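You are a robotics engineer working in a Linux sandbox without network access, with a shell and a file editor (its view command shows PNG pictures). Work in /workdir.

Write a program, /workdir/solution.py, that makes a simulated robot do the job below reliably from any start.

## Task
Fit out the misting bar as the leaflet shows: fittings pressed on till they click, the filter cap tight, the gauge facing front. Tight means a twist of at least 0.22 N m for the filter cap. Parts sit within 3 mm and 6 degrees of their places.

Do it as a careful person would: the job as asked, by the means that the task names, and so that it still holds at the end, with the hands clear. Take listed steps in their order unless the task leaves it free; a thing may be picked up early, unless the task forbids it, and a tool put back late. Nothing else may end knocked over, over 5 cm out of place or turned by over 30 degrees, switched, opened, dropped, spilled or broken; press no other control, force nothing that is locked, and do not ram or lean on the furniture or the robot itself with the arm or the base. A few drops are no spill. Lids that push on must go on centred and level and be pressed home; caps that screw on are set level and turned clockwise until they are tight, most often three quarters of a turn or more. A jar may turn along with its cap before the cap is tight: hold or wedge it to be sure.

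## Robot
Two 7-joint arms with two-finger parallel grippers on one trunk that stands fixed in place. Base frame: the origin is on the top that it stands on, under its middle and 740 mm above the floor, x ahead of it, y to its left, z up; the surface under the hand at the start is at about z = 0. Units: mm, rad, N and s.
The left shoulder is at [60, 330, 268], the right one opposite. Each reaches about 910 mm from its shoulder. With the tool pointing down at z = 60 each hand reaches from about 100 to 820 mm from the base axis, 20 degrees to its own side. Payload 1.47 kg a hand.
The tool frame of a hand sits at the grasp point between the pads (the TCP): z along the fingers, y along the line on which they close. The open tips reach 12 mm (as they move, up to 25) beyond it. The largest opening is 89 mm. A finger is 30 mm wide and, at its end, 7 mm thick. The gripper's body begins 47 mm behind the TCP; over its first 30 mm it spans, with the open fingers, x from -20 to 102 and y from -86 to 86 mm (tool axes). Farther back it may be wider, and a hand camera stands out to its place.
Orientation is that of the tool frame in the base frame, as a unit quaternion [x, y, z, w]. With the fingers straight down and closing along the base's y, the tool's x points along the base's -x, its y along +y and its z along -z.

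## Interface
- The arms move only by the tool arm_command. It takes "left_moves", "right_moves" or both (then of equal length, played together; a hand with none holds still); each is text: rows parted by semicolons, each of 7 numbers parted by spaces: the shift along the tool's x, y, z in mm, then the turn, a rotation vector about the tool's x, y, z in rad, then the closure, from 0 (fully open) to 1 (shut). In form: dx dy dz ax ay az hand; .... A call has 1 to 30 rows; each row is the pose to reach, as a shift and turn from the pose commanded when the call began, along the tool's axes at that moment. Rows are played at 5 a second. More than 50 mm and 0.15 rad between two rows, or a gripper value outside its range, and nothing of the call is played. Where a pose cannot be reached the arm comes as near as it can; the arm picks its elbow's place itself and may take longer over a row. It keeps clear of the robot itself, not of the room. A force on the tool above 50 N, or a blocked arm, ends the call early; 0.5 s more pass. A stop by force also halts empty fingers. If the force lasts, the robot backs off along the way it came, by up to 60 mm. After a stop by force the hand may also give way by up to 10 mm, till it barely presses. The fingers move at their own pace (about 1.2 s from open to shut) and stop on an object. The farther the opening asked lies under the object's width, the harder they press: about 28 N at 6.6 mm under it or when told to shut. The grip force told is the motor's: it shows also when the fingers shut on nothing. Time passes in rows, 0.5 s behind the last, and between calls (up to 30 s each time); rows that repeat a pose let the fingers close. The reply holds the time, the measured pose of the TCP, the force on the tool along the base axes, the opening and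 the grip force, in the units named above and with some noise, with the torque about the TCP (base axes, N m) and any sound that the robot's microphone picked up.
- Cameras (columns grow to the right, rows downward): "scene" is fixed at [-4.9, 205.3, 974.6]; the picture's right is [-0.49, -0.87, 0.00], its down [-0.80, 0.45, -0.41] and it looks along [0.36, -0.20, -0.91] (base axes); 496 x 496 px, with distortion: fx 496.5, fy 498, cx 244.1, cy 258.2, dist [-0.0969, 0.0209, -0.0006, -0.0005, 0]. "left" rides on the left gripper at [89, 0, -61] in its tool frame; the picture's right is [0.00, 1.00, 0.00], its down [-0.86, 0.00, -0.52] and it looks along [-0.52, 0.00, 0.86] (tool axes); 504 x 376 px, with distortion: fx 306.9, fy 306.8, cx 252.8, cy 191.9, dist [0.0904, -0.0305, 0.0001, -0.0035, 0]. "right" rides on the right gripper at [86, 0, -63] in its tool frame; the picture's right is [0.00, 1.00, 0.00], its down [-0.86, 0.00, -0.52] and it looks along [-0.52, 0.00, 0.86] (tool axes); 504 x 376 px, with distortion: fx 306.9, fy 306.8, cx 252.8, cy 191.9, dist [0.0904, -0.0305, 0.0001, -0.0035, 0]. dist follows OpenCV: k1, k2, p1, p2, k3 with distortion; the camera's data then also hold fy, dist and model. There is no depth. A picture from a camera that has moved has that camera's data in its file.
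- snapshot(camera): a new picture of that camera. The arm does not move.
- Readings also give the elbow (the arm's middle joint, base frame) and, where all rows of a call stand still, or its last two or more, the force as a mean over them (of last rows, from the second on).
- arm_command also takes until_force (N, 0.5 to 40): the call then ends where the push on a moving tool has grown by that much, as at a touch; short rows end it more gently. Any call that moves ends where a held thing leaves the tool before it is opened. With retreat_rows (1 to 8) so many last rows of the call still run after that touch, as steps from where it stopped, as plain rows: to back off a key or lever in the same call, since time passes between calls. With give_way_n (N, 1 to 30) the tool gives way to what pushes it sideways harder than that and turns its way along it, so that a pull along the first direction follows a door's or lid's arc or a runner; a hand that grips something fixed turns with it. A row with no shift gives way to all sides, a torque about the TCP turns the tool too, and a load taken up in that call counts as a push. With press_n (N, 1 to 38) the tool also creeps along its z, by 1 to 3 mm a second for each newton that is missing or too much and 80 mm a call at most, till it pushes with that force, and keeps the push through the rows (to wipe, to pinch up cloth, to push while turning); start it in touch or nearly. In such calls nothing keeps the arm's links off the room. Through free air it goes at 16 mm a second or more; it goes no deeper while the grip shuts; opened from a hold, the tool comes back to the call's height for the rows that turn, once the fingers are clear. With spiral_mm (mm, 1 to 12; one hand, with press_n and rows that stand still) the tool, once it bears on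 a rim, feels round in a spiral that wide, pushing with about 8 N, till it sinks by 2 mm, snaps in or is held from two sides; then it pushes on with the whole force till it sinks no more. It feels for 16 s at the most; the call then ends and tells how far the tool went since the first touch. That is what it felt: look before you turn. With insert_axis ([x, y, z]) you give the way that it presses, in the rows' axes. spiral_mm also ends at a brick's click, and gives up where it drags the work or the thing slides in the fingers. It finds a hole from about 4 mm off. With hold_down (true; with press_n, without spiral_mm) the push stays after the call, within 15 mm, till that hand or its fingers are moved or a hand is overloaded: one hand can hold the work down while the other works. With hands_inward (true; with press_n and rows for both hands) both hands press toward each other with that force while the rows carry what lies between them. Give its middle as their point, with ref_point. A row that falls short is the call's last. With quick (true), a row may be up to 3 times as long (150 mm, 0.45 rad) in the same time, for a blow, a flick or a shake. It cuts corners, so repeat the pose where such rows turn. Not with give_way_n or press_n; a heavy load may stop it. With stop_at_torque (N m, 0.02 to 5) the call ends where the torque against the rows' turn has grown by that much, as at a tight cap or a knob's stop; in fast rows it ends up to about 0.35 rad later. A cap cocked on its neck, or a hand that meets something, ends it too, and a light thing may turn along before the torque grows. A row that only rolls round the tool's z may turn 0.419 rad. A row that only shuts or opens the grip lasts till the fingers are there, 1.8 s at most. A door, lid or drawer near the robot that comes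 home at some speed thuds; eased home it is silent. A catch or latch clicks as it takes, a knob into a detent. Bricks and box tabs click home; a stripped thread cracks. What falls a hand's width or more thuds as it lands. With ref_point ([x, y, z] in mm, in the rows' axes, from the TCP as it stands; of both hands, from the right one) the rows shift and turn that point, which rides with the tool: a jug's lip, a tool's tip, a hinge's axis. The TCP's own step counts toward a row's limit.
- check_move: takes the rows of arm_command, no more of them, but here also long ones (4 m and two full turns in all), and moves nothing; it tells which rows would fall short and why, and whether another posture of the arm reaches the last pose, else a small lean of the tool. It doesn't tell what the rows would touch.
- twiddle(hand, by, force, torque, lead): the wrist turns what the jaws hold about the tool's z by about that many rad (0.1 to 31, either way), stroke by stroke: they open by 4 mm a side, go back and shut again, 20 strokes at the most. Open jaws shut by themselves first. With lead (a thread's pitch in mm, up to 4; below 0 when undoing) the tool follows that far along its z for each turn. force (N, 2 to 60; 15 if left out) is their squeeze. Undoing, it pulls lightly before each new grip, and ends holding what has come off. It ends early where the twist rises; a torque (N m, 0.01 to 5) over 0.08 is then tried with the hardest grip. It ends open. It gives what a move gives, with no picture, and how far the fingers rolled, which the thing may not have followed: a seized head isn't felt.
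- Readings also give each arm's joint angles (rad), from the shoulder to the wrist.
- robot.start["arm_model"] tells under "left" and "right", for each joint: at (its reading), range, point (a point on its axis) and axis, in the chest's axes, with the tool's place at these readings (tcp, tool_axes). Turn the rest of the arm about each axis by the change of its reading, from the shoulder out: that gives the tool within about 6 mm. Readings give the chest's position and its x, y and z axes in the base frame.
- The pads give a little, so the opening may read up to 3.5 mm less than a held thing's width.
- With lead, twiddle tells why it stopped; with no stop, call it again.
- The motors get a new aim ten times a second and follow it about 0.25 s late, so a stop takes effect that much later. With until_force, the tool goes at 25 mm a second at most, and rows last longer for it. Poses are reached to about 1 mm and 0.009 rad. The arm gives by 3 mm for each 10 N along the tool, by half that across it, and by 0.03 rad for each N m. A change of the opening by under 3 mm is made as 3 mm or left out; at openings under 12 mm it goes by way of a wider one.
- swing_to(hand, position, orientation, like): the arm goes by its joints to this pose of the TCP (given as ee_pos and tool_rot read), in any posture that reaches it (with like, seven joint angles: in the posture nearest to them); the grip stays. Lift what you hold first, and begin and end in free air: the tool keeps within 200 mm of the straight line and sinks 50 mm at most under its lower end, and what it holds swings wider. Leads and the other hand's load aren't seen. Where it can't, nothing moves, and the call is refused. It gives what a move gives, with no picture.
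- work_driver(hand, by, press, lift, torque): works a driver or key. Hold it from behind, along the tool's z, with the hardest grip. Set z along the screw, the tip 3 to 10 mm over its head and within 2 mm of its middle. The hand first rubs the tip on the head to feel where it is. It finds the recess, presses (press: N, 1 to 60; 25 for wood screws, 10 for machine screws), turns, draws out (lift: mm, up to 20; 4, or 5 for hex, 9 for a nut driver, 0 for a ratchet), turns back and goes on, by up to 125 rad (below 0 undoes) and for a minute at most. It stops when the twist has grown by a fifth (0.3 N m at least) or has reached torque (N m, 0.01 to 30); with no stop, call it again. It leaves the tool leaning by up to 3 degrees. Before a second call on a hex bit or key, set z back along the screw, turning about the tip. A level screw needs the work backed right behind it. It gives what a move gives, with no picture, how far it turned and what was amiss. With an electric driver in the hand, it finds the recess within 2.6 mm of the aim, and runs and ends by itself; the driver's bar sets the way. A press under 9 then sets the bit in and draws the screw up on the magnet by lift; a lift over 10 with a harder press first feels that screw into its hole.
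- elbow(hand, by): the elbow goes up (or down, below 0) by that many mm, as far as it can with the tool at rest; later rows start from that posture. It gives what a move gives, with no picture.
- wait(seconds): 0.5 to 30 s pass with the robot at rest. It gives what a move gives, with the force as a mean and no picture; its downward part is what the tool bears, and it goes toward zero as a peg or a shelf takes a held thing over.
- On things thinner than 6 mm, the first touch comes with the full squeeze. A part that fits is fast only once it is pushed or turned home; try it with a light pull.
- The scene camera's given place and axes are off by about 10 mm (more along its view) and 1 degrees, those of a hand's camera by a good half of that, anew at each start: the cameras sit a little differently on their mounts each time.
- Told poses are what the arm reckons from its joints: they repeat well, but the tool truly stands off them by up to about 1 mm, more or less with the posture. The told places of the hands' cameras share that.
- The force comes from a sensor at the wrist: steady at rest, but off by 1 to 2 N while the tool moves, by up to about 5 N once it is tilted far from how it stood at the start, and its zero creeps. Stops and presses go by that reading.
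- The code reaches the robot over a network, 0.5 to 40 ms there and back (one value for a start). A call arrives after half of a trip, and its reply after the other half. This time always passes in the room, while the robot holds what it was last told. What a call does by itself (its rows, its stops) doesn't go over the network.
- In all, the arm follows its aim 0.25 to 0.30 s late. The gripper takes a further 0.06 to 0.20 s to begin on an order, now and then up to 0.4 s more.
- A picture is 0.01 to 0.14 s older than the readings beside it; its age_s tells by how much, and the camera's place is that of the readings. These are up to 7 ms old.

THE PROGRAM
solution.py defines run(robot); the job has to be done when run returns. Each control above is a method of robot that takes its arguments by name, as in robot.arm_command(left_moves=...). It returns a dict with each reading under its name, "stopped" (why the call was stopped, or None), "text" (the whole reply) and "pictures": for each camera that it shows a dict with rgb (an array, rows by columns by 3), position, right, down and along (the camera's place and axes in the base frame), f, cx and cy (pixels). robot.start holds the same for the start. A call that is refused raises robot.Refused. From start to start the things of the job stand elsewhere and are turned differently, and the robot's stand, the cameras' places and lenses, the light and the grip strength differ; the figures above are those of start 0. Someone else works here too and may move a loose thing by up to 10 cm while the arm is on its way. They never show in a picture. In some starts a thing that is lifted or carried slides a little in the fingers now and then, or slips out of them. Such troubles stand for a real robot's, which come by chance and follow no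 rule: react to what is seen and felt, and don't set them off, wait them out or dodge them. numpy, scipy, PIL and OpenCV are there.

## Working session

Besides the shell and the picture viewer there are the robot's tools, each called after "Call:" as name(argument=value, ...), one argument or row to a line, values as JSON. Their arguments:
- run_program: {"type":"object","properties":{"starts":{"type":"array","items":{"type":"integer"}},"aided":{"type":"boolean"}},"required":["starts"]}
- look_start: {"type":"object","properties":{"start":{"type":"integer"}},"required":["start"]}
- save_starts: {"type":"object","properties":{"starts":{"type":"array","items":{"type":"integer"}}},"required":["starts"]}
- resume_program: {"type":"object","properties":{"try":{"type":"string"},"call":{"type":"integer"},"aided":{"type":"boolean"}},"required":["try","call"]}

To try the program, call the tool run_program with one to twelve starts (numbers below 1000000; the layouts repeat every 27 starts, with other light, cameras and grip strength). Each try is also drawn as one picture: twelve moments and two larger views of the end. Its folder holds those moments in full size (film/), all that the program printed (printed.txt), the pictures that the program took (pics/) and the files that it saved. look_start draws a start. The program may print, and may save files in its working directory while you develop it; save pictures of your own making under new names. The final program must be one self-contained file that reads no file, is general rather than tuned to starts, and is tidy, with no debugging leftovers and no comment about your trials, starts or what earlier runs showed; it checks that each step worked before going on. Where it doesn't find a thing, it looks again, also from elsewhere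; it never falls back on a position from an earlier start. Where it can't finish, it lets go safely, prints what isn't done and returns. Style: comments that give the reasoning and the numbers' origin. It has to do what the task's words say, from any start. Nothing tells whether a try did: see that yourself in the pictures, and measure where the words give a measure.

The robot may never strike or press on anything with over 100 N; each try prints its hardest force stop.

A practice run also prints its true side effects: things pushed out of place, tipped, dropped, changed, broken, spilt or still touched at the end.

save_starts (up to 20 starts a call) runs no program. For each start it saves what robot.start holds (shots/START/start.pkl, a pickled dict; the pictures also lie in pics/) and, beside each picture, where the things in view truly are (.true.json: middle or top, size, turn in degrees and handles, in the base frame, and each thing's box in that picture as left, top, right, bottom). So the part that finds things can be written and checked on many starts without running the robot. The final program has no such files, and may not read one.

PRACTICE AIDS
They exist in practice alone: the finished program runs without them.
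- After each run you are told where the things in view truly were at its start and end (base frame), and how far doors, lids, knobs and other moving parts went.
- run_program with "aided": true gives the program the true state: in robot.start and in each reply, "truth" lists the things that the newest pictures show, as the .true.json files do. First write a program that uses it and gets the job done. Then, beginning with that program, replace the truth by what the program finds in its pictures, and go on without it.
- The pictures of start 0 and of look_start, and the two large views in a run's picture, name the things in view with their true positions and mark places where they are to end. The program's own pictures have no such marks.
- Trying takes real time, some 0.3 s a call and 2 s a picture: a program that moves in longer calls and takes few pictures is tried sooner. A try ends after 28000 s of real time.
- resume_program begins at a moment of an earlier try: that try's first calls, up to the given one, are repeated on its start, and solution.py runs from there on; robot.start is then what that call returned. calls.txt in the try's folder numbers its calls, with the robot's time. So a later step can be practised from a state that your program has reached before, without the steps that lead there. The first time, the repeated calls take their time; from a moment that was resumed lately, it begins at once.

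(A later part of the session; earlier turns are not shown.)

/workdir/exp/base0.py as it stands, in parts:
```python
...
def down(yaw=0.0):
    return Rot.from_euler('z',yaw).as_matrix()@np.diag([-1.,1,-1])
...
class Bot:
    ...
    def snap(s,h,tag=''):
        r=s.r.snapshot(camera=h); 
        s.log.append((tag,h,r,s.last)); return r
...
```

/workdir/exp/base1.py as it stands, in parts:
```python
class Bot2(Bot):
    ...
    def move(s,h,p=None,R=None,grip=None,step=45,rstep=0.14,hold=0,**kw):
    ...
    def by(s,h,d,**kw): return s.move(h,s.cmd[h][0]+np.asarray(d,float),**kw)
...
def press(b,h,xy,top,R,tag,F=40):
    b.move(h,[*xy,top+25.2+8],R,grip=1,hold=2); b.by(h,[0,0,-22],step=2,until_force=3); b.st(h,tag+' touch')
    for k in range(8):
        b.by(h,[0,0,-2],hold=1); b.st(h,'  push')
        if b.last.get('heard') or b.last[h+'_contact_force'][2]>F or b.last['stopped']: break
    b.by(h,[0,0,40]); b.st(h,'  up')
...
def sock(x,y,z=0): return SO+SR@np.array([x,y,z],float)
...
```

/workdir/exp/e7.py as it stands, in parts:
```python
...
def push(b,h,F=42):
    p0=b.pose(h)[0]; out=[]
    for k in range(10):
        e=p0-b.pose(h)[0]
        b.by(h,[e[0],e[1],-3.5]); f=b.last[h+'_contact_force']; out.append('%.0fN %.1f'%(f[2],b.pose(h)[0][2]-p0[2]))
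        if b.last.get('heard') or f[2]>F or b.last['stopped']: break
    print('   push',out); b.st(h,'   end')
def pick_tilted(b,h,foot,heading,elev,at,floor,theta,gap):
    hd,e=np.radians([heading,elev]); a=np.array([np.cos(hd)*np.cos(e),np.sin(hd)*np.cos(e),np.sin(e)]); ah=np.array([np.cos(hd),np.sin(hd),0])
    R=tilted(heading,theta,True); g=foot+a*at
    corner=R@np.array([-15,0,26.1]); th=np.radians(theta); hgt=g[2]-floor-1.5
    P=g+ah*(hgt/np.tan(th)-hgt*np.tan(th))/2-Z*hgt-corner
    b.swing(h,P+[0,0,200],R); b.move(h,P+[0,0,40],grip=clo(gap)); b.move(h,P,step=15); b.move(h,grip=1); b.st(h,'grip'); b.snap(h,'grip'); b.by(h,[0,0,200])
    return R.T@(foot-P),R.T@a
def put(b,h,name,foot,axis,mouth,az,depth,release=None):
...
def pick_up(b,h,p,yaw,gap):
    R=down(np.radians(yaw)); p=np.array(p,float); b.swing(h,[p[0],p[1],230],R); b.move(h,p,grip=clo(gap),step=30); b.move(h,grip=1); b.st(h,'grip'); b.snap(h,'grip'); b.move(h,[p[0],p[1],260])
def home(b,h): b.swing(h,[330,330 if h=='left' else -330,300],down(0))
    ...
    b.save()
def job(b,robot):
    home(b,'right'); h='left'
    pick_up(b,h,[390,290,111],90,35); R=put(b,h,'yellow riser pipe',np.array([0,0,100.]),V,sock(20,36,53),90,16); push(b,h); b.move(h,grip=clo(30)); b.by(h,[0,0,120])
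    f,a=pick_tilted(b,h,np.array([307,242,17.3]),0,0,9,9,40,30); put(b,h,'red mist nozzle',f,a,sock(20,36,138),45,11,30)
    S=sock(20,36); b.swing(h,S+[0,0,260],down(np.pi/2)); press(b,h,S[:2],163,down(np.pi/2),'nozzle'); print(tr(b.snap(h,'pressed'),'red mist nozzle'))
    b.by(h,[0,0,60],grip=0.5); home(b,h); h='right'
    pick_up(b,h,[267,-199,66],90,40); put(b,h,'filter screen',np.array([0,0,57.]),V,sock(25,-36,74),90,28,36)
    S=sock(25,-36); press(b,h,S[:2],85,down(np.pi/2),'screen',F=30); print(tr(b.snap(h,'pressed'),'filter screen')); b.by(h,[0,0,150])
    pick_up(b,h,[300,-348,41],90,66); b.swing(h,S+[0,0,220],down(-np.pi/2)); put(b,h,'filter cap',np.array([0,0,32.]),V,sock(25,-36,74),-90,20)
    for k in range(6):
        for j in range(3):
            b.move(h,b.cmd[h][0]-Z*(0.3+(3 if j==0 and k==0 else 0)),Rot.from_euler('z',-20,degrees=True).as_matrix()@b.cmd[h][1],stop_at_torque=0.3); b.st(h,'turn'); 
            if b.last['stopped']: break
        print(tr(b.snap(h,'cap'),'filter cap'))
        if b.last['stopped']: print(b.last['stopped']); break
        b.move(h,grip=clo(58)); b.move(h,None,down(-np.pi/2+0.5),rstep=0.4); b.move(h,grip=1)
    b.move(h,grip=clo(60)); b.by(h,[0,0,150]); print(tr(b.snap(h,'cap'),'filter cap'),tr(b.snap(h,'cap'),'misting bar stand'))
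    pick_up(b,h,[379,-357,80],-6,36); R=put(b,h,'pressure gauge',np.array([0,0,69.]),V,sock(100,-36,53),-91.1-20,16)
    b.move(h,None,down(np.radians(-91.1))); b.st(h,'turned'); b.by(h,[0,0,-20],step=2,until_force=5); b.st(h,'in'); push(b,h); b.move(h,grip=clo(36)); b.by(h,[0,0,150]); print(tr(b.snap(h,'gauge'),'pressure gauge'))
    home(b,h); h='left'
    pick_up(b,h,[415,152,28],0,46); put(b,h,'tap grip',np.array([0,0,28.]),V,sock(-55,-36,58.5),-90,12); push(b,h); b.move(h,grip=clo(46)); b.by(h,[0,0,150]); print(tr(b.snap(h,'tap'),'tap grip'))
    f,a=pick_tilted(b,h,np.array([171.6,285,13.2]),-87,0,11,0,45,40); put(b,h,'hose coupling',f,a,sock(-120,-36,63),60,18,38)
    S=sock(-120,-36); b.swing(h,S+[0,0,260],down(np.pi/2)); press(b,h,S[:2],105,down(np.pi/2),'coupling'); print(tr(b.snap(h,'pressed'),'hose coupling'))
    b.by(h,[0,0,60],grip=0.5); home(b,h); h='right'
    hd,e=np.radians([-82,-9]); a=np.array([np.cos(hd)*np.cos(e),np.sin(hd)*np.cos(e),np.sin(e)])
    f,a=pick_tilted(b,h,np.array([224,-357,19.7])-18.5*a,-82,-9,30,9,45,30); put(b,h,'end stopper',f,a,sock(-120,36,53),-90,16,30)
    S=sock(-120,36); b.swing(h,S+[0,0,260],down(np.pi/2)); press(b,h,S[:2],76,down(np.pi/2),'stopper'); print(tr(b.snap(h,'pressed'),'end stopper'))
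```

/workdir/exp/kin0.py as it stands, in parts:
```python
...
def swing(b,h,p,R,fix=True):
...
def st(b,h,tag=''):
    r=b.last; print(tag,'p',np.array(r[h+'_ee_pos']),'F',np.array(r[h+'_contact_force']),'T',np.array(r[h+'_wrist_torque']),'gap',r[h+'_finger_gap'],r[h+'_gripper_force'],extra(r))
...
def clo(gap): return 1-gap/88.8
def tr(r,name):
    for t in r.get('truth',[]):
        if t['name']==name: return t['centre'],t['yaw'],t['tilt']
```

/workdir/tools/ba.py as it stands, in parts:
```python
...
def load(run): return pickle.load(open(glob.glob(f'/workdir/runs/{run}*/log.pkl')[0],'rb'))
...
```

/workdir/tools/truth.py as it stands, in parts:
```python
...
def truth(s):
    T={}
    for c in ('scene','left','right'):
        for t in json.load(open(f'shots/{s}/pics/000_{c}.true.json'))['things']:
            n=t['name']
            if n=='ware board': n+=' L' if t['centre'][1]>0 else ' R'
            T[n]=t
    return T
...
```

View /workdir/start0/pics/000_scene.png

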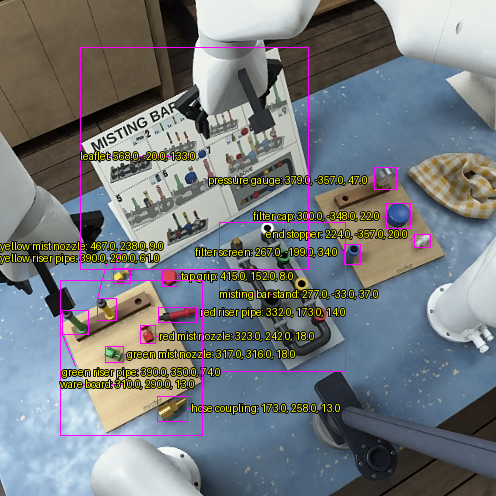

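```bash
cd /workdir && cat tools/truth.py tools/showlog.py tools/sheet.py tools/ba.py; python3 -c "
import sys; sys.path.insert(0,'tools')
from truth import truth
for k,v in truth(0).items(): print(k,v)
"; ls shots/0 shots/0/pics; cat shots/0/pics/*left*.true.json | head -60
```

```text
import json,glob
def truth(s):
    T={}
    for c in ('scene','left','right'):
        for t in json.load(open(f'shots/{s}/pics/000_{c}.true.json'))['things']:
            n=t['name']
            if n=='ware board': n+=' L' if t['centre'][1]>0 else ' R'
            T[n]=t
    return T
if __name__=='__main__':
    names=sorted({n for s in range(27) for n in truth(s)})
    for n in names:
        print('==',n)
        out=[]
        for s in list(range(29)):
            t=truth(s).get(n)
            if t: out.append(f"{s}:({t['centre'][0]:.0f},{t['centre'][1]:.0f},{t['centre'][2]:.0f}) y{t.get('yaw',0):.0f} t{t.get('tilt')}"+''.join(f' {k}={v}' for k,v in t.items() if k not in('name','centre','size','yaw','tilt','foot_top_z','box')))
        print({tuple(truth(s)[n].get('size',[])) for s in range(27) if n in truth(s)})
        print('; '.join(out))
import sys,pickle,numpy as np,cv2,glob
sys.path.insert(0,'tools')
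from sheet import sheet
L=pickle.load(open(glob.glob(f'runs/{sys.argv[1]}*/log.pkl')[0],'rb'))
cols=int(sys.argv[2]); scale=float(sys.argv[3]); idx=[int(a) for a in sys.argv[4:]] or range(len(L))
ims=[]
for i in idx:
    tag,h,r=L[i][:3]
    im=r['pictures'][h]['rgb'][::-1,::-1].copy()
    cv2.putText(im,f'{i} {tag}',(5,15),0,0.5,(255,0,255),1); ims.append(im)
sheet(ims,cols,'view/a.png',scale)
import sys,pickle,numpy as np,cv2
def sheet(ims,cols,fn,scale=1):
    h=max(i.shape[0] for i in ims); w=max(i.shape[1] for i in ims)
    rows=(len(ims)+cols-1)//cols
    S=np.zeros((rows*h,cols*w,3),np.uint8)
    for k,i in enumerate(ims):
        S[(k//cols)*h:(k//cols)*h+i.shape[0],(k%cols)*w:(k%cols)*w+i.shape[1]]=i
    if scale!=1: S=cv2.resize(S,None,fx=scale,fy=scale,interpolation=cv2.INTER_CUBIC)
    cv2.imwrite(fn,S[:,:,::-1])
if __name__=='__main__':
    cam=sys.argv[1]; ims=[]
    for s in sys.argv[3:]:
        im=pickle.load(open(f'shots/{s}/start.pkl','rb'))['pictures'][cam]['rgb'].copy()
        cv2.putText(im,s,(5,20),0,0.7,(255,255,0),2); ims.append(im)
    sheet(ims,3,sys.argv[2])
import sys,pickle,glob,numpy as np,cv2
from scipy.spatial.transform import Rotation as Rot
from scipy.optimize import least_squares
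np.set_printoptions(precision=2, suppress=True, linewidth=170)
def load(run): return pickle.load(open(glob.glob(f'/workdir/runs/{run}*/log.pkl')[0],'rb'))
class V:
    def __init__(s,pic,corr=np.zeros(6)):
        s.pic=pic; s.rgb=pic['rgb']; s.K=np.array([[pic['f'],0,pic['cx']],[0,pic['fy'],pic['cy']],[0,0,1]]); s.D=np.array(pic['dist'],float)
        s.R0=Rot.from_matrix(np.column_stack([pic['right'],pic['down'],pic['along']])).as_matrix(); s.p0=np.array(pic['position'],float); s.set(corr)
    def set(s,c):
        s.R=s.R0@Rot.from_rotvec(c[3:]).as_matrix(); s.p=s.p0+s.R0@c[:3]
    def proj(s,P):
        q=(np.asarray(P,float).reshape(-1,3)-s.p)@s.R
        return cv2.projectPoints(q,np.zeros(3),np.zeros(3),s.K,s.D)[0][:,0]
    def rays(s,uv):
        n=cv2.undistortPoints(np.asarray(uv,float).reshape(-1,1,2),s.K,s.D)[:,0]
        d=np.c_[n,np.ones(len(n))]@s.R.T; return d/np.linalg.norm(d,axis=1)[:,None]
    def onz(s,uv,z):
        d=s.rays(uv); return s.p+d*((z-s.p[2])/d[:,2])[:,None]
def calib(views):
    sift=cv2.SIFT_create(contrastThreshold=0.02)
    F=[]
    for v in views:
        g=cv2.cvtColor(v.rgb,cv2.COLOR_RGB2GRAY); k,d=sift.detectAndCompute(g,None); F.append((np.array([a.pt for a in k])-0.25,d))
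    M=[]
    for i in range(len(views)):
        for j in range(i):
            if np.linalg.norm(views[i].p-views[j].p)<30: continue
            m=[(a.queryIdx,a.trainIdx) for a,b in cv2.BFMatcher().knnMatch(F[i][1],F[j][1],k=2) if a.distance<0.7*b.distance]
            if len(m)>=4:
                m=np.array(m); M.append((i,j,F[i][0][m[:,0]],F[j][0][m[:,1]]))
    def res(c,full=False):
        for v in views: v.set(c*[1,1,1,.01,.01,.01])
        out=[];PP=[]
        for i,j,a,b in M:
            da,db=views[i].rays(a),views[j].rays(b); n=np.cross(da,db); nn=np.linalg.norm(n,axis=1); base=views[j].p-views[i].p
            ta=np.einsum('ij,ij->i',np.cross(base,db),n)/nn**2; tb=np.einsum('ij,ij->i',np.cross(base,da),n)/nn**2
            out.append((n@base)/nn/np.hypot(ta,tb)*307); PP.append(views[i].p+da*ta[:,None])
        return (np.concatenate(out),np.vstack(PP)) if full else np.concatenate(out+[c*0.05])
    c=np.zeros(6)
    for fs in (3,1,0.4): c=least_squares(res,c,loss='cauchy',f_scale=fs).x
    r,P=res(c,True); ok=abs(r)<1
    print('corr',c,'n',len(r),'inl',ok.sum(),'rms',r[ok].std(), 'z hist',np.histogram(P[ok,2],np.arange(-4,14))[0])
    return c*[1,1,1,.01,.01,.01]
if __name__=='__main__':
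    L=load('006')
    cr=calib([V(l[2]['pictures']['right']) for l in L[:16]])
    cl=calib([V(l[2]['pictures']['left']) for l in L[20:]]+[V(l[2]['pictures']['left']) for l in L[16:18]])
    pickle.dump({'right':cr,'left':cl},open('/workdir/view/corr0.pkl','wb'))
misting bar stand {'name': 'misting bar stand', 'centre': [277.0, -33.0, 37.0], 'size': [300.0, 130.0, 74.0], 'yaw': 179.0, 'tilt': 0, 'foot_top_z': [0.0, 74.0], 'box': [189, -1, 305, 55]}
filter screen {'name': 'filter screen', 'centre': [267.0, -199.0, 34.0], 'size': [24.0, 24.0, 50.0], 'yaw': 42.0, 'tilt': 0, 'foot_top_z': [9.0, 59.0]}
red riser pipe {'name': 'red riser pipe', 'centre': [332.0, 173.0, 14.0], 'size': [21.0, 21.0, 76.0], 'yaw': -149.0, 'tilt': 79, 'foot_top_z': [-5.0, 33.0]}
red mist nozzle {'name': 'red mist nozzle', 'centre': [323.0, 242.0, 18.0], 'size': [19.0, 19.0, 32.0], 'yaw': -90.0, 'tilt': 90, 'foot_top_z': [6.0, 30.0]}
yellow riser pipe {'name': 'yellow riser pipe', 'centre': [390.0, 290.0, 61.0], 'size': [21.0, 21.0, 101.0], 'yaw': -90.0, 'tilt': 0, 'foot_top_z': [11.0, 112.0]}
yellow mist nozzle {'name': 'yellow mist nozzle', 'centre': [467.0, 238.0, 9.0], 'size': [19.0, 19.0, 32.0], 'yaw': 13.0, 'tilt': 90, 'foot_top_z': [-3.0, 21.0], 'box': [446, 75, 482, 97]}
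green riser pipe {'name': 'green riser pipe', 'centre': [390.0, 350.0, 74.0], 'size': [21.0, 21.0, 126.0], 'yaw': -90.0, 'tilt': 0, 'foot_top_z': [11.0, 137.0]}
green mist nozzle {'name': 'green mist nozzle', 'centre': [317.0, 316.0, 18.0], 'size': [19.0, 19.0, 32.0], 'yaw': 132.0, 'tilt': 91, 'foot_top_z': [6.0, 30.0]}
filter cap {'name': 'filter cap', 'centre': [300.0, -348.0, 22.0], 'size': [49.0, 49.0, 26.0], 'yaw': -96.0, 'tilt': 0, 'foot_top_z': [9.0, 35.0]}
pressure gauge {'name': 'pressure gauge', 'centre': [379.0, -357.0, 47.0], 'size': [42.0, 20.0, 72.0], 'yaw': -96.0, 'tilt': 0, 'foot_top_z': [11.0, 83.0]}
end stopper {'name': 'end stopper', 'centre': [224.0, -357.0, 20.0], 'size': [21.0, 21.0, 37.0], 'yaw': -29.0, 'tilt': 99, 'foot_top_z': [4.0, 35.0]}
tap grip {'name': 'tap grip', 'centre': [415.0, 152.0, 8.0], 'size': [34.0, 34.0, 16.0], 'yaw': -116.0, 'tilt': 0, 'foot_top_z': [0.0, 16.0], 'box': [386, 25, 422, 57]}
hose coupling {'name': 'hose coupling', 'centre': [173.0, 258.0, 13.0], 'size': [27.0, 27.0, 54.0], 'yaw': -177.0, 'tilt': 90, 'foot_top_z': [-5.0, 30.0]}
leaflet {'name': 'leaflet', 'centre': [568.0, -20.0, 133.0], 'size': [420.0, 193.0, 265.0], 'yaw': -85.0, 'tilt': 0, 'foot_top_z': [0.0, 265.0], 'box': [17, 74, 515, 369]}
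ware board L {'name': 'ware board', 'centre': [310.0, 290.0, 13.0], 'size': [200.0, 240.0, 26.0], 'yaw': -90.0, 'tilt': 0, 'foot_top_z': [0.0, 27.0], 'box': [430, -5, 515, 55]}
shots/0:
pics
start.pkl

shots/0/pics:
000_left.json
000_left.png
000_left.true.json
000_right.json
000_right.png
000_right.true.json
000_scene.json
000_scene.png
000_scene.true.json
{"time_s": 0.0, "things": [{"name": "misting bar stand", "centre": [277.0, -33.0, 37.0], "size": [300.0, 130.0, 74.0], "yaw": 179.0, "tilt": 0, "foot_top_z": [0.0, 74.0], "box": [-15, -7, 52, 134]}, {"name": "filter screen", "centre": [267.0, -199.0, 34.0], "size": [24.0, 24.0, 50.0], "yaw": 42.0, "tilt": 0, "foot_top_z": [9.0, 59.0]}, {"name": "red riser pipe", "centre": [332.0, 173.0, 14.0], "size": [21.0, 21.0, 76.0], "yaw": -149.0, "tilt": 79, "foot_top_z": [-5.0, 33.0], "box": [112, 44, 178, 74]}, {"name": "red mist nozzle", "centre": [323.0, 242.0, 18.0], "size": [19.0, 19.0, 32.0], "yaw": -90.0, "tilt": 90, "foot_top_z": [6.0, 30.0], "box": [197, 37, 213, 69]}, {"name": "yellow riser pipe", "centre": [390.0, 290.0, 61.0], "size": [21.0, 21.0, 101.0], "yaw": -90.0, "tilt": 0, "foot_top_z": [11.0, 112.0], "box": [237, 105, 255, 142]}, {"name": "yellow mist nozzle", "centre": [467.0, 238.0, 9.0], "size": [19.0, 19.0, 32.0], "yaw": 13.0, "tilt": 90, "foot_top_z": [-3.0, 21.0], "box": [199, 155, 223, 171]}, {"name": "green riser pipe", "centre": [390.0, 350.0, 74.0], "size": [21.0, 21.0, 126.0], "yaw": -90.0, "tilt": 0, "foot_top_z": [11.0, 137.0], "box": [286, 106, 314, 152]}, {"name": "green mist nozzle", "centre": [317.0, 316.0, 18.0], "size": [19.0, 19.0, 32.0], "yaw": 132.0, "tilt": 91, "foot_top_z": [6.0, 30.0], "box": [255, 30, 284, 65]}, {"name": "filter cap", "centre": [300.0, -348.0, 22.0], "size": [49.0,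 49.0, 26.0], "yaw": -96.0, "tilt": 0, "foot_top_z": [9.0, 35.0]}, {"name": "pressure gauge", "centre": [379.0, -357.0, 47.0], "size": [42.0, 20.0, 72.0], "yaw": -96.0, "tilt": 0, "foot_top_z": [11.0, 83.0]}, {"name": "end stopper", "centre": [224.0, -357.0, 20.0], "size": [21.0, 21.0, 37.0], "yaw": -29.0, "tilt": 99, "foot_top_z": [4.0, 35.0]}, {"name": "tap grip", "centre": [415.0, 152.0, 8.0], "size": [34.0, 34.0, 16.0], "yaw": -116.0, "tilt": 0, "foot_top_z": [0.0, 16.0], "box": [129, 113, 158, 139]}, {"name": "hose coupling", "centre": [173.0, 258.0, 13.0], "size": [27.0, 27.0, 54.0], "yaw": -177.0, "tilt": 90, "foot_top_z": [-5.0, 30.0]}, {"name": "leaflet", "centre": [568.0, -20.0, 133.0], "size": [420.0, 193.0, 265.0], "yaw": -85.0, "tilt": 0, "foot_top_z": [0.0, 265.0], "box": [-15, 152, 195, 391]}, {"name": "ware board", "centre": [310.0, 290.0, 13.0], "size": [200.0, 240.0, 26.0], "yaw": -90.0, "tilt": 0, "foot_top_z": [0.0, 27.0], "box": [154, -2, 338, 139]}]}
```

```bash
cd /workdir && python3 - <<'E'
import pickle,glob
for r in ('005','006','011'):
    L=pickle.load(open(glob.glob(f'runs/{r}*/log.pkl')[0],'rb')); print(r,[(i,l[0],l[1][0]) for i,l in enumerate(L)])
E
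python3 tools/showlog.py 006 3 1 0 3 6 9 12 15 20 23 26; ls view
```

```text
005 [(0, '', 'r'), (1, '', 'r'), (2, '', 'r'), (3, '', 'r'), (4, '', 'r'), (5, '', 'r'), (6, '', 'r'), (7, '', 'r'), (8, '', 'r')]
006 [(0, 'all', 'r'), (1, 'top', 'r'), (2, 'top', 'r'), (3, 'top', 'r'), (4, 'top', 'r'), (5, 'side', 'r'), (6, 'side', 'r'), (7, 'side', 'r'), (8, 'screen', 'r'), (9, 'screen', 'r'), (10, 'cap', 'r'), (11, 'stopper', 'r'), (12, 'gauge', 'r'), (13, 'gauge', 'r'), (14, 'gauge', 'r'), (15, 'gauge', 'r'), (16, 'all', 'l'), (17, 'risers', 'l'), (18, 'rednoz', 'l'), (19, 'redriser', 'l'), (20, 'tap', 'l'), (21, 'tap', 'l'), (22, 'side', 'l'), (23, 'side', 'l'), (24, 'side', 'l'), (25, 'coupling', 'l')]
011 [(0, 'grip', 'l'), (1, 'over', 'l'), (2, 'in', 'l'), (3, 'grip', 'l'), (4, 'over', 'l'), (5, 'in', 'l'), (6, 'left', 'l'), (7, 'pressed', 'l'), (8, 'grip', 'r'), (9, 'over', 'r'), (10, 'in', 'r'), (11, 'left', 'r'), (12, 'pressed', 'r'), (13, 'grip', 'r'), (14, 'over', 'r'), (15, 'in', 'r'), (16, 'cap', 'r'), (17, 'cap', 'r'), (18, 'cap', 'r'), (19, 'cap', 'r'), (20, 'cap', 'r'), (21, 'cap', 'r'), (22, 'cap', 'r'), (23, 'cap', 'r'), (24, 'grip', 'r'), (25, 'over', 'r'), (26, 'in', 'r'), (27, 'gauge', 'r'), (28, 'grip', 'l'), (29, 'over', 'l'), (30, 'in', 'l'), (31, 'tap', 'l'), (32, 'grip', 'l'), (33, 'over', 'l'), (34, 'in', 'l'), (35, 'left', 'l'), (36, 'pressed', 'l'), (37, 'grip', 'r'), (38, 'over', 'r'), (39, 'in', 'r'), (40, 'left', 'r'), (41, 'pressed', 'r')]
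a.png
b.png
c.png
corr0.pkl
Traceback (most recent call last):
  File "/workdir/tools/showlog.py", line 8, in <module>
    tag,h,r=L[i][:3]
            ~^^^
IndexError: list index out of range
```

View /workdir/view/a.png

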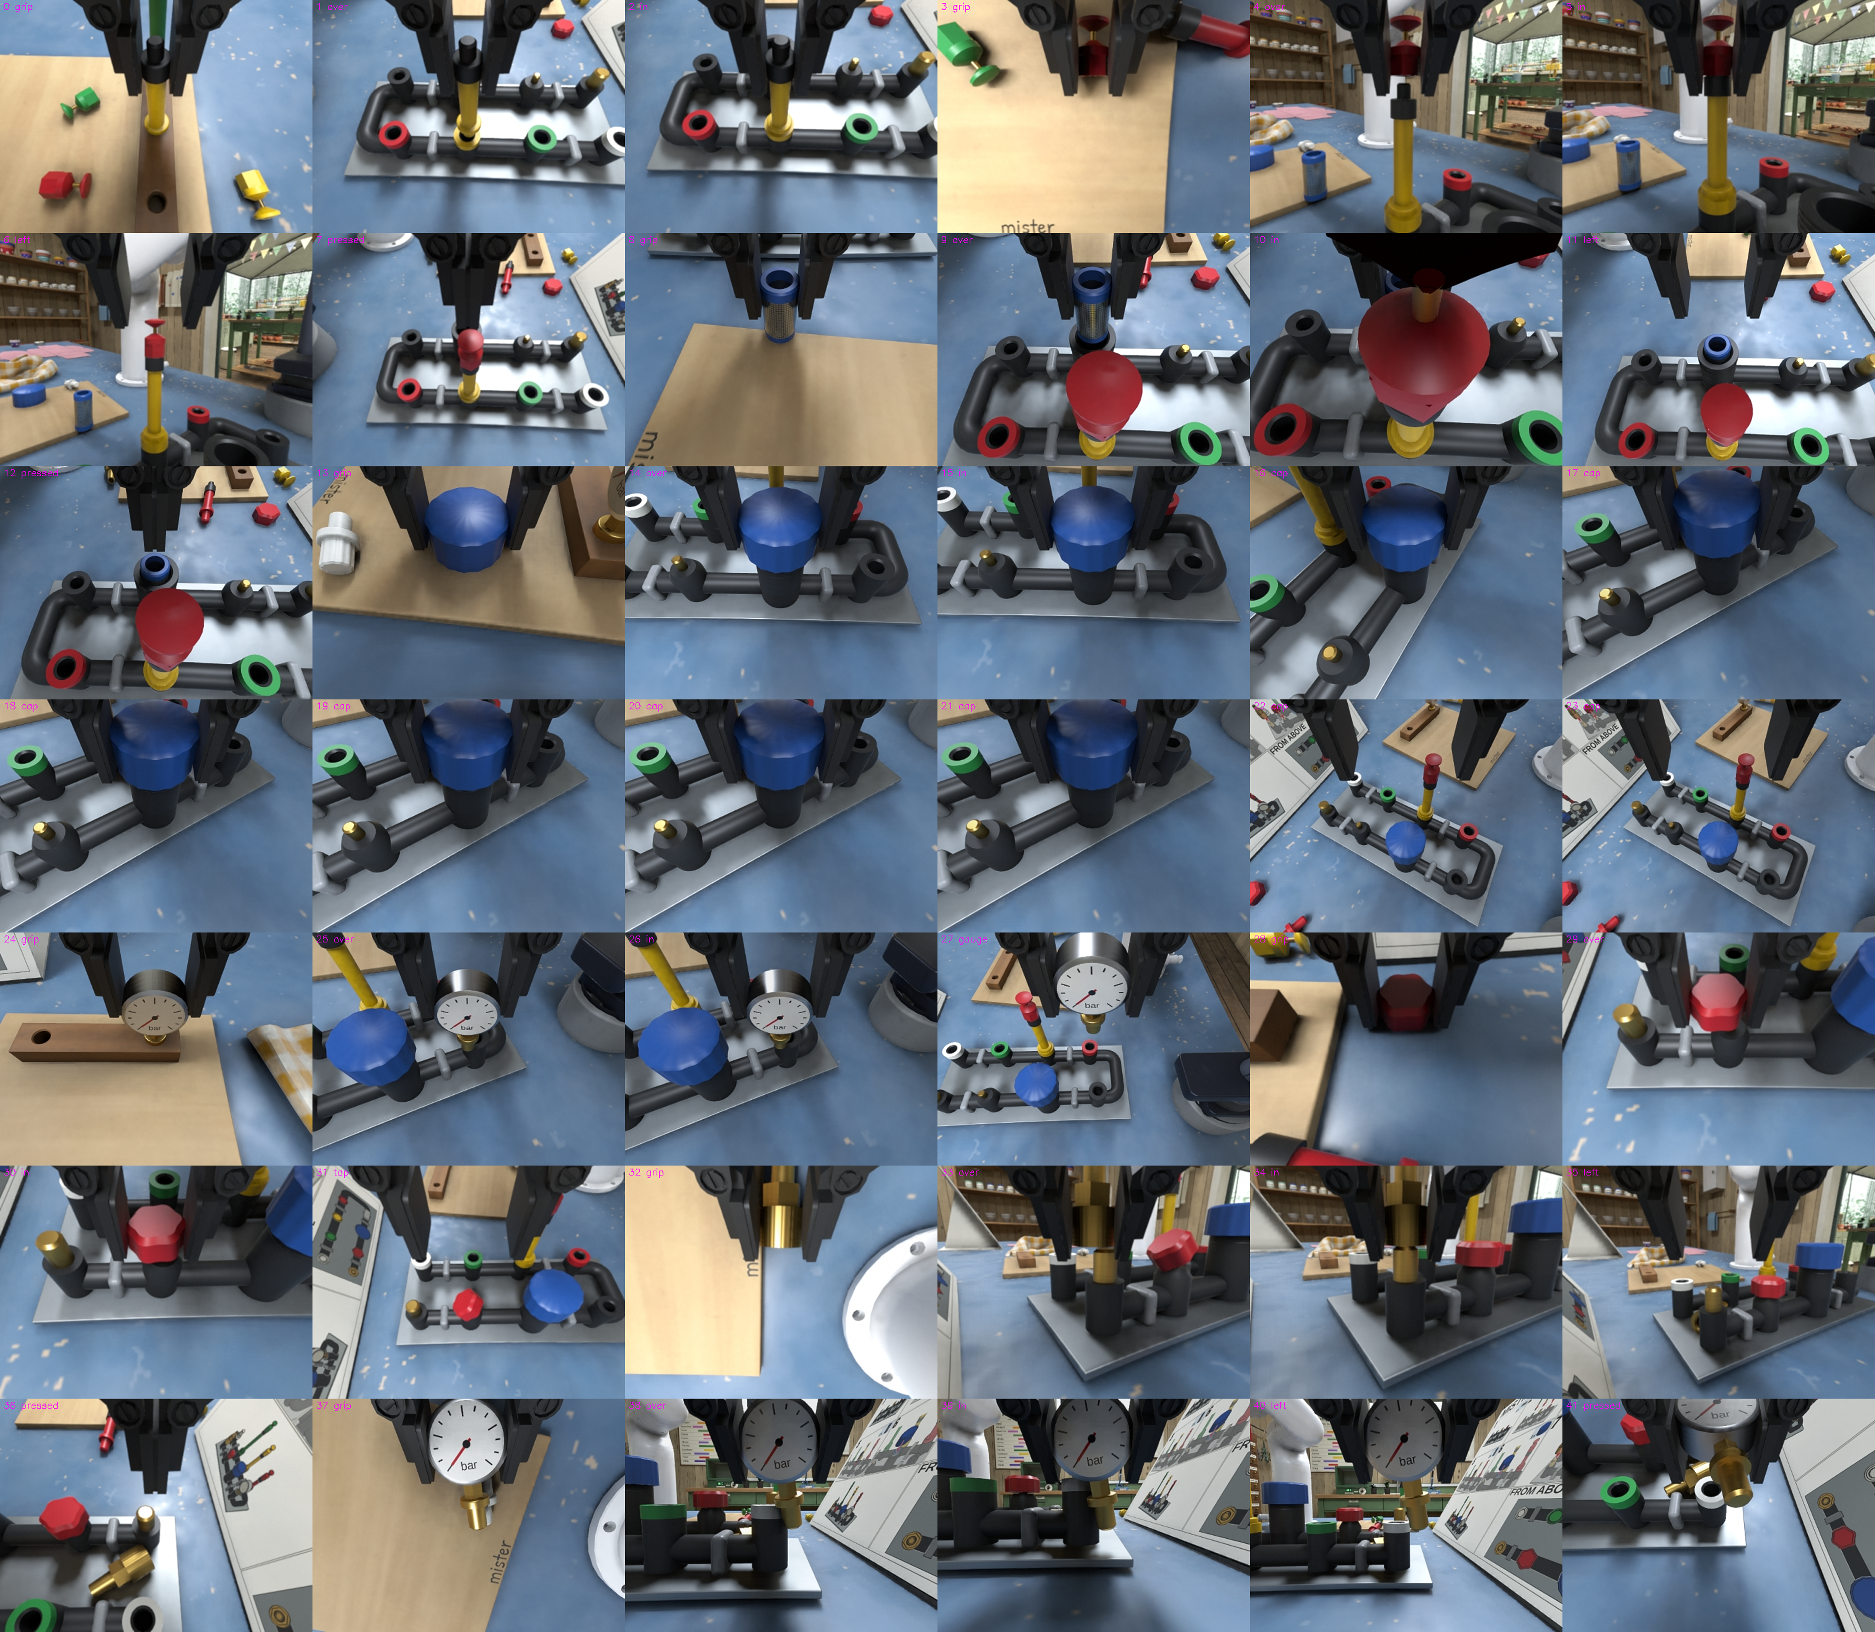

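```bash
cd /workdir && python3 tools/showlog.py 005 3 1.25 0 1 2 3 4 5 6 7 8; cp view/a.png view/leaf.png;  python3 tools/showlog.py 006 4 1 0 1 3 5 6 8 9 11 12 13 14 16 18 20 22 25
```

```text
(no output)
```

View /workdir/view/leaf.png

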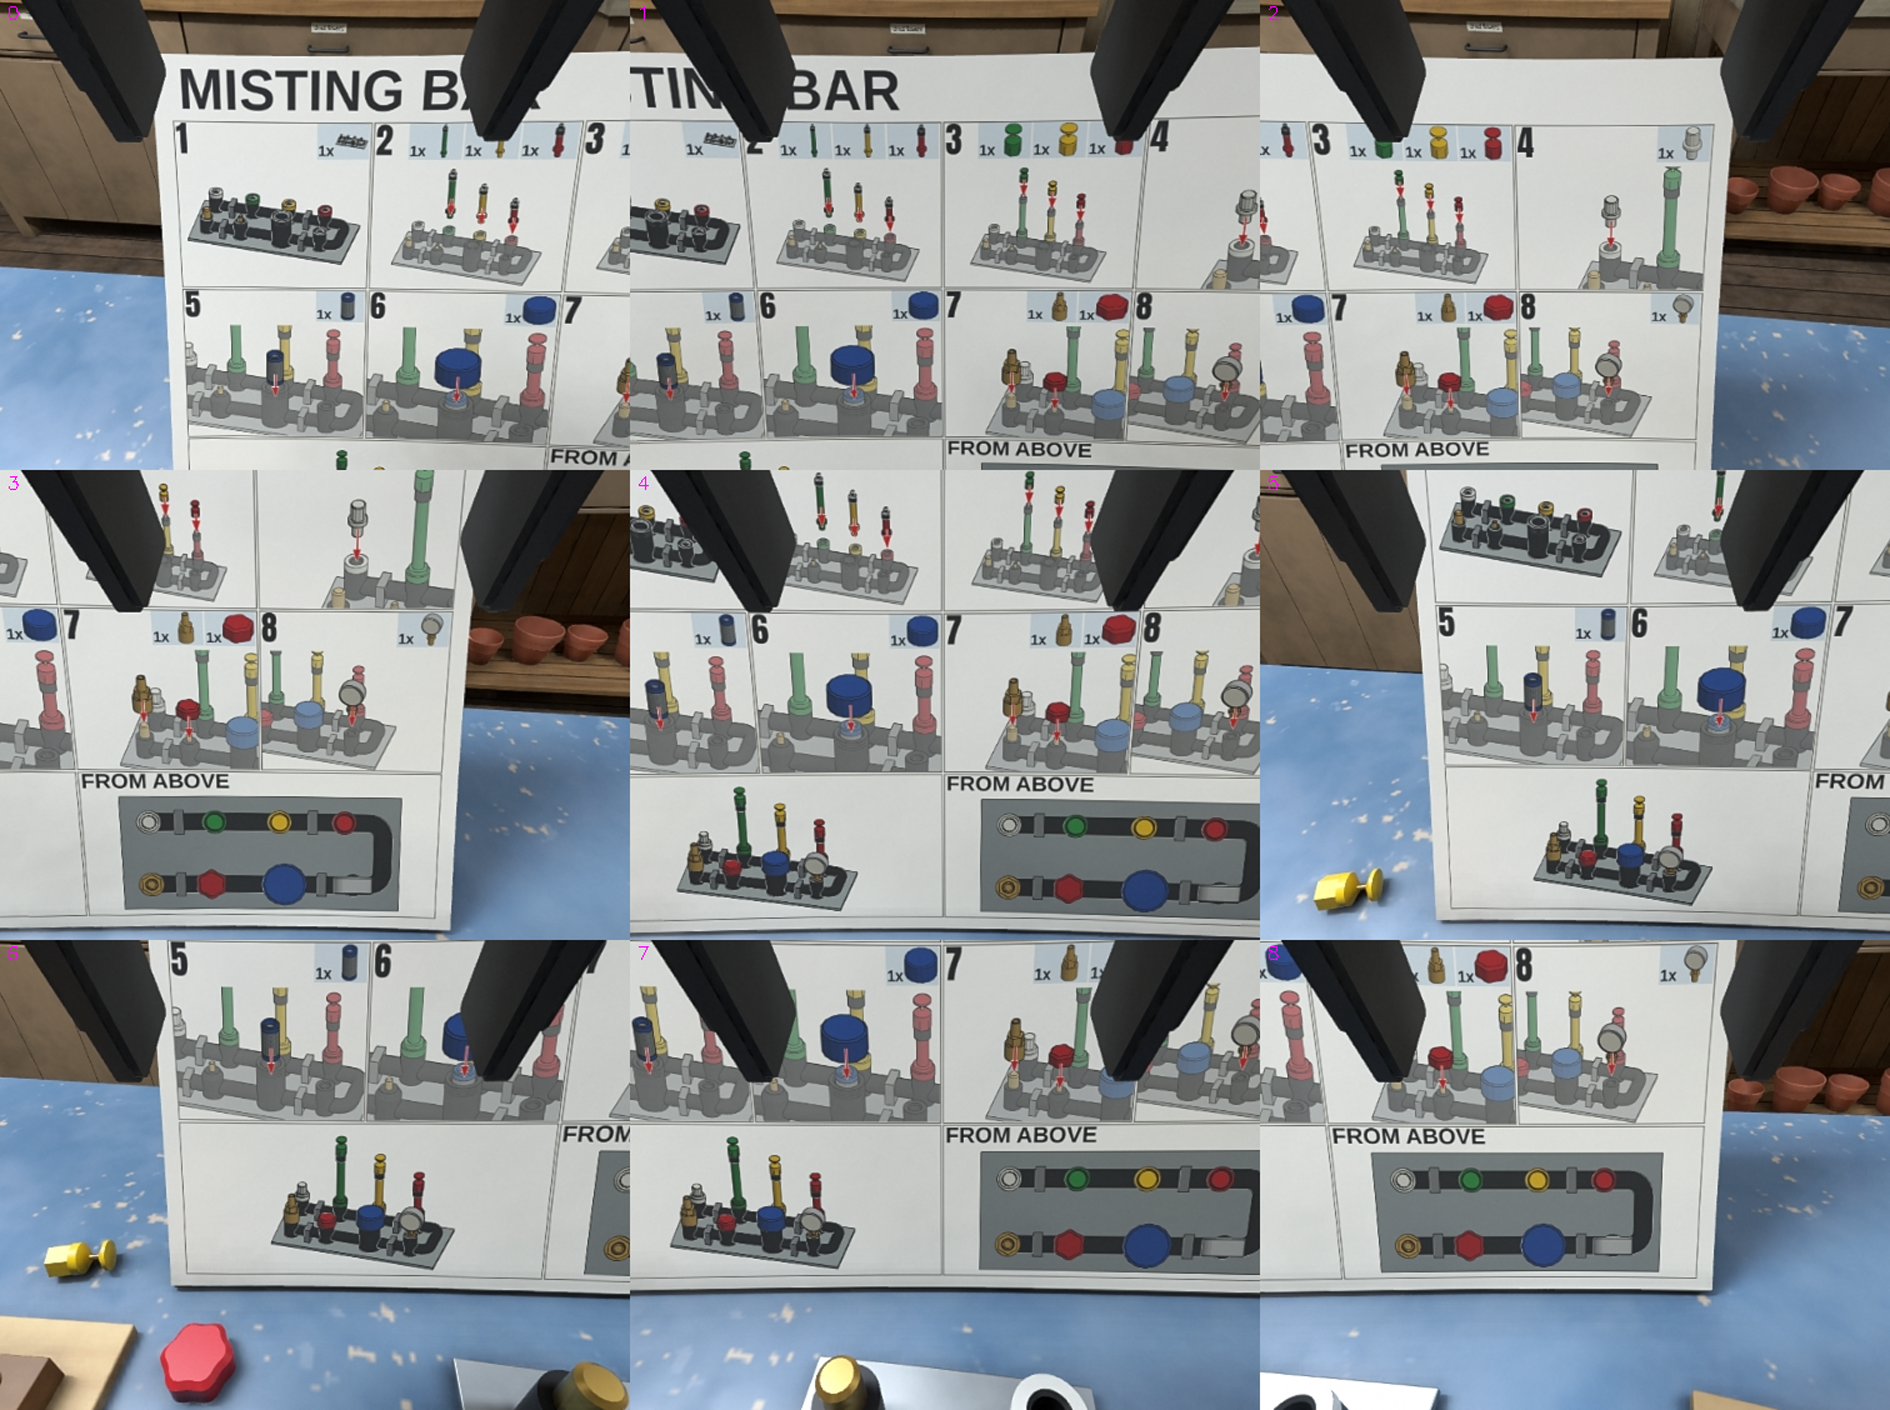

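View /workdir/view/a.png

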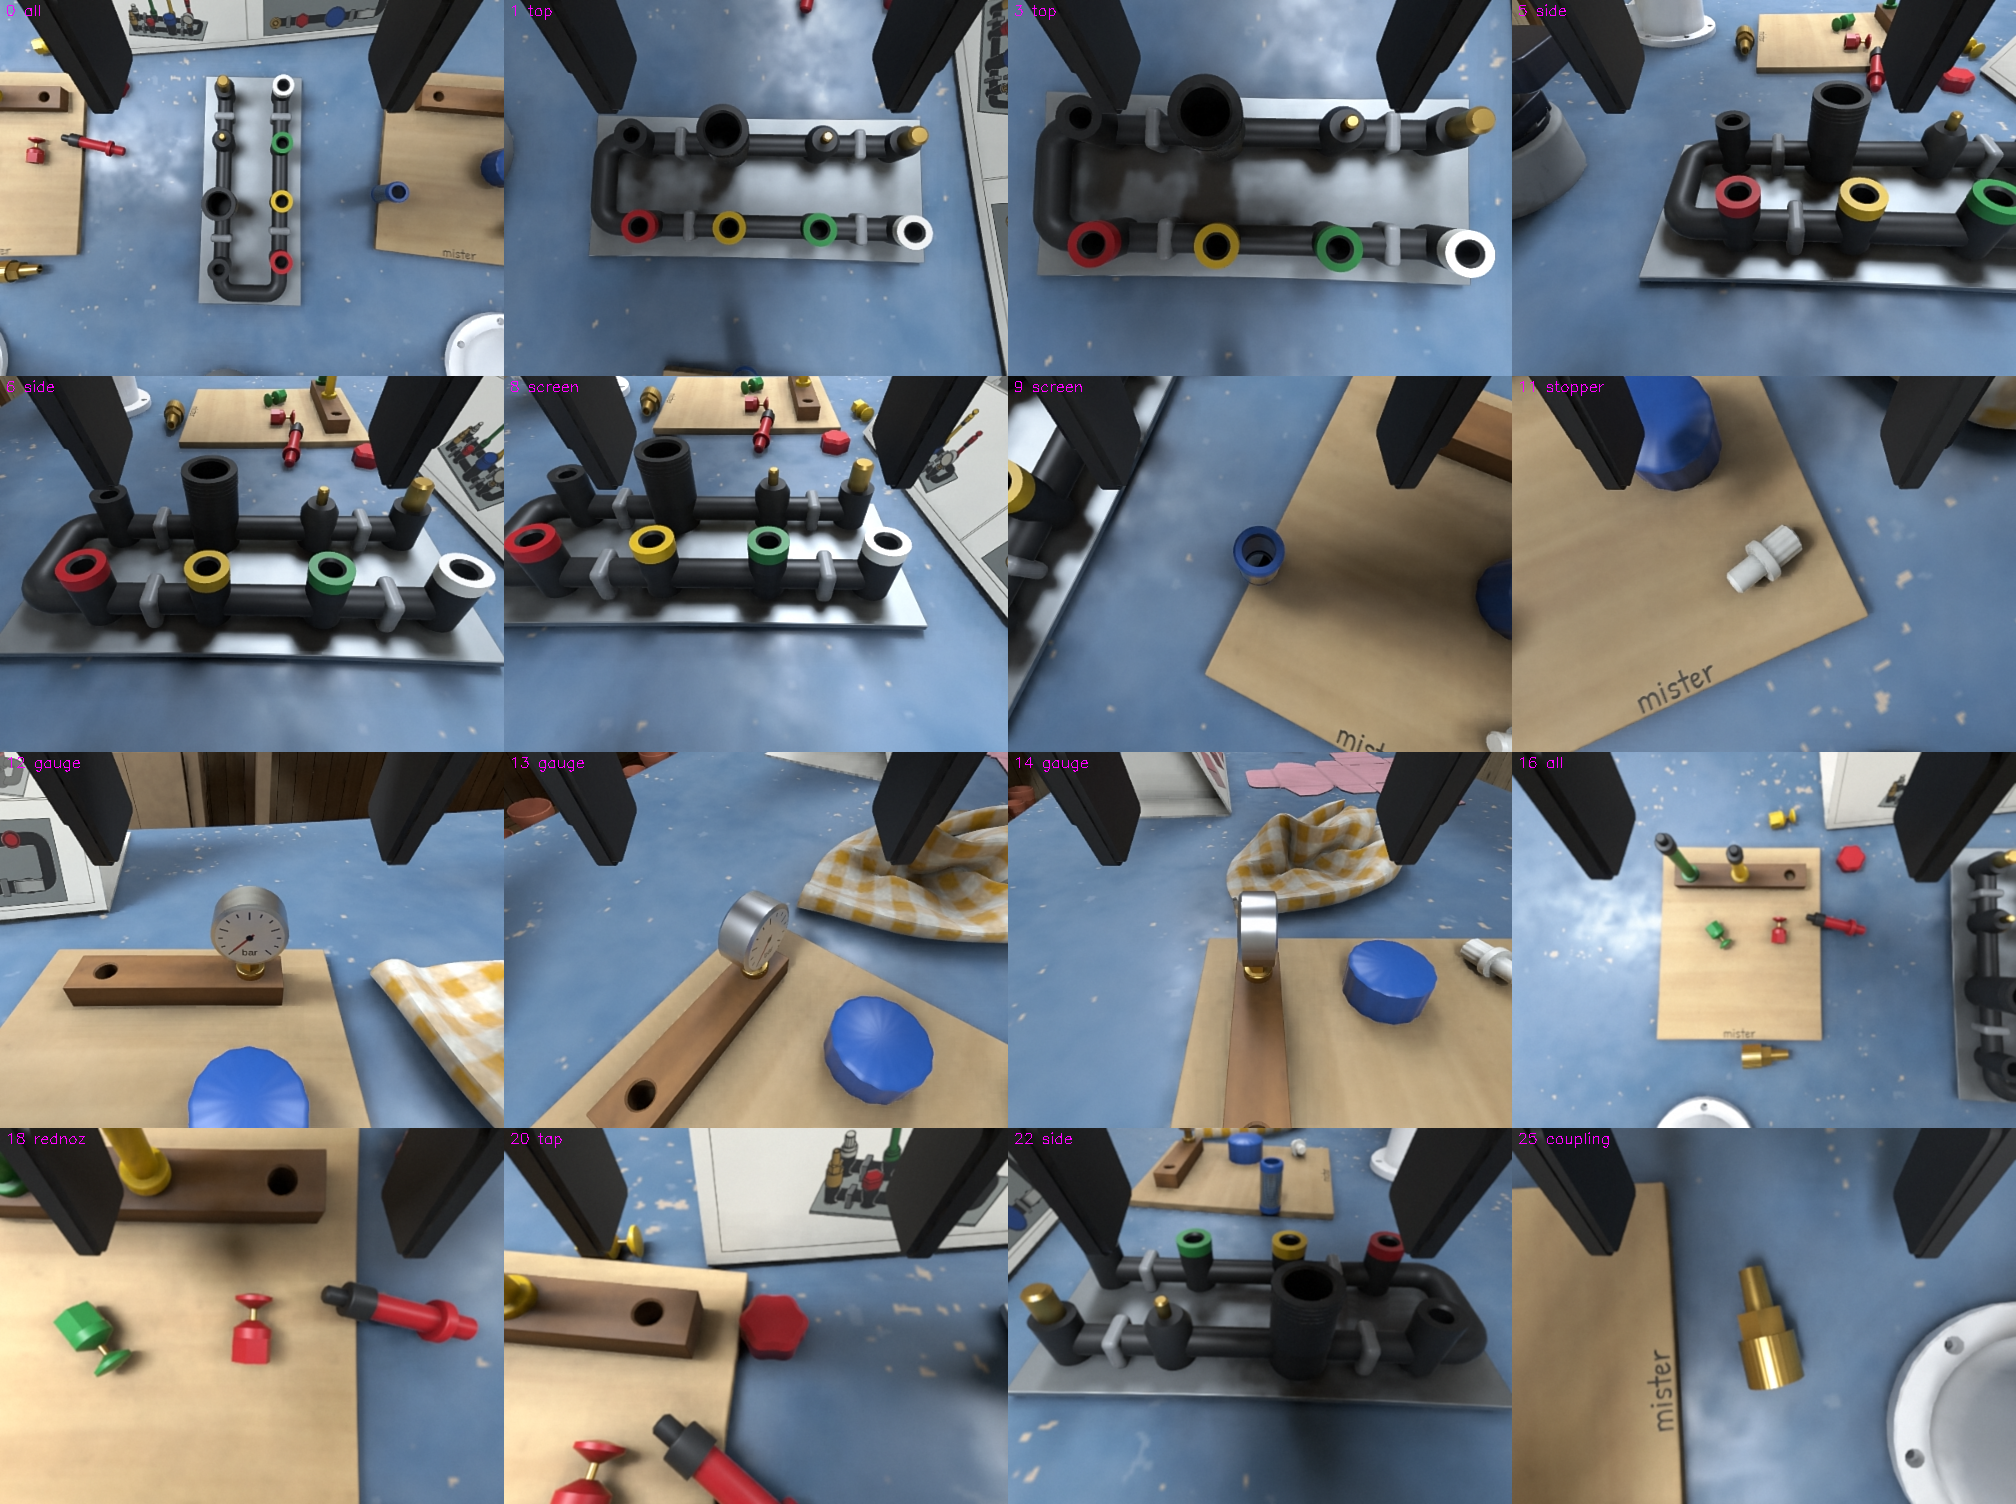

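```bash
cd /workdir && python3 - <<'E'
s=open('exp/e7.py').read()
s=s[:s.index('def job')]+'''def job(b,robot):
    home(b,'left'); h='right'
    hd,e=np.radians([-82,-9]); a=np.array([np.cos(hd)*np.cos(e),np.sin(hd)*np.cos(e),np.sin(e)])
    f,a=pick_tilted(b,h,np.array([224,-357,19.7])-18.5*a,-82,-9,30,9,45,30); put(b,h,'end stopper',f,a,sock(-120,36,53),-90,16,30)
    S=sock(-120,36); b.swing(h,S+[0,0,260],down(np.pi/2)); press(b,h,S[:2],76,down(np.pi/2),'stopper'); print(tr(b.snap(h,'pressed'),'end stopper'))
    b.by(h,[0,0,100],grip=0.3)
    pick_up(b,h,[379,-357,80],-6,60); R=put(b,h,'pressure gauge',np.array([0,0,69.]),V,sock(100,-36,53),-91.1-20,16)
    b.move(h,None,down(np.radians(-91.1))); b.st(h,'turned'); b.by(h,[0,0,-20],step=2,until_force=5); b.st(h,'in'); push(b,h); print(tr(b.snap(h,'gauge'),'pressure gauge'))
    b.move(h,None,down(np.radians(-81.1)),stop_at_torque=0.3); b.st(h,'turned'); print(tr(b.snap(h,'gauge'),'pressure gauge'));  b.move(h,None,down(np.radians(-91.1)),stop_at_torque=0.3); b.st(h,'turned'); b.move(h,grip=clo(60)); b.by(h,[0,0,150]); print(tr(b.snap(h,'gauge'),'pressure gauge'))
    home(b,h); h='left'
    pick_up(b,h,[415,152,28],0,46); put(b,h,'tap grip',np.array([0,0,28.]),V,sock(-55,-36,58.5),-90,12); push(b,h); b.move(h,grip=clo(46)); b.by(h,[0,0,150]); print(tr(b.snap(h,'tap'),'tap grip'))
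    f,a=pick_tilted(b,h,np.array([171.6,285,13.2]),-87,0,11,8,45,40); put(b,h,'hose coupling',f,a,sock(-120,-36,63),60,18,38)
    S=sock(-120,-36); b.swing(h,S+[0,0,260],down(np.pi/2)); press(b,h,S[:2],105,down(np.pi/2),'coupling'); print(tr(b.snap(h,'pressed'),'hose coupling'))
    b.by(h,[0,0,100],grip=0.5)
    pick_up(b,h,[390,350,136],90,35); R=put(b,h,'green riser pipe',np.array([0,0,125.]),V,sock(-50,36,53),90,16); push(b,h); b.move(h,grip=clo(30)); b.by(h,[0,0,120])
    hd=np.radians(-138); a=np.array([np.cos(hd),np.sin(hd),0])
    f,a=pick_tilted(b,h,np.array([317,316,17.5])-16*a,-138,0,9,9,40,30); put(b,h,'green mist nozzle',f,a,sock(-50,36,163),45,11,30)
    S=sock(-50,36); b.swing(h,S+[0,0,280],down(np.pi/2)); press(b,h,S[:2],188,down(np.pi/2),'nozzle'); print(tr(b.snap(h,'pressed'),'green mist nozzle'))
    b.by(h,[0,0,60],grip=0.5); home(b,h); h='right'
    pick_up(b,h,[267,-199,66],90,40); put(b,h,'filter screen',np.array([0,0,57.]),V,sock(25,-36,74),-90,28,36)
    S=sock(25,-36)
    pick_up(b,h,[300,-348,45],90,66); R0=down(np.radians(-91+50)); R1=down(np.radians(-91-50)); b.swing(h,S+[0,0,220],R0); b.move(h,S+[0,0,125]); b.by(h,[0,0,-30],step=2,until_force=4); b.st(h,'cap down'); print(tr(b.snap(h,'cap'),'filter cap'))
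    for k in range(7):
        for j in range(4):
            b.move(h,np.r_[S[:2],b.cmd[h][0][2]],Rot.from_euler('z',-25,degrees=True).as_matrix()@b.cmd[h][1],stop_at_torque=0.35,press_n=6); b.st(h,'turn'); 
            if b.last['stopped']: break
        print(tr(b.snap(h,'cap'),'filter cap'))
        if b.last['stopped']: print(b.last['stopped']); break
        b.move(h,grip=clo(58)); b.move(h,None,R0,rstep=0.4); b.move(h,grip=1)
    b.move(h,grip=clo(60)); b.by(h,[0,0,150]); print(tr(b.snap(h,'cap'),'filter cap'),tr(b.snap(h,'cap'),'misting bar stand'))
'''
open('exp/e8.py','w').write(s)
E
cat exp/base0.py exp/kin0.py exp/base1.py exp/e8.py > solution.py
```

```text
(no output)
```

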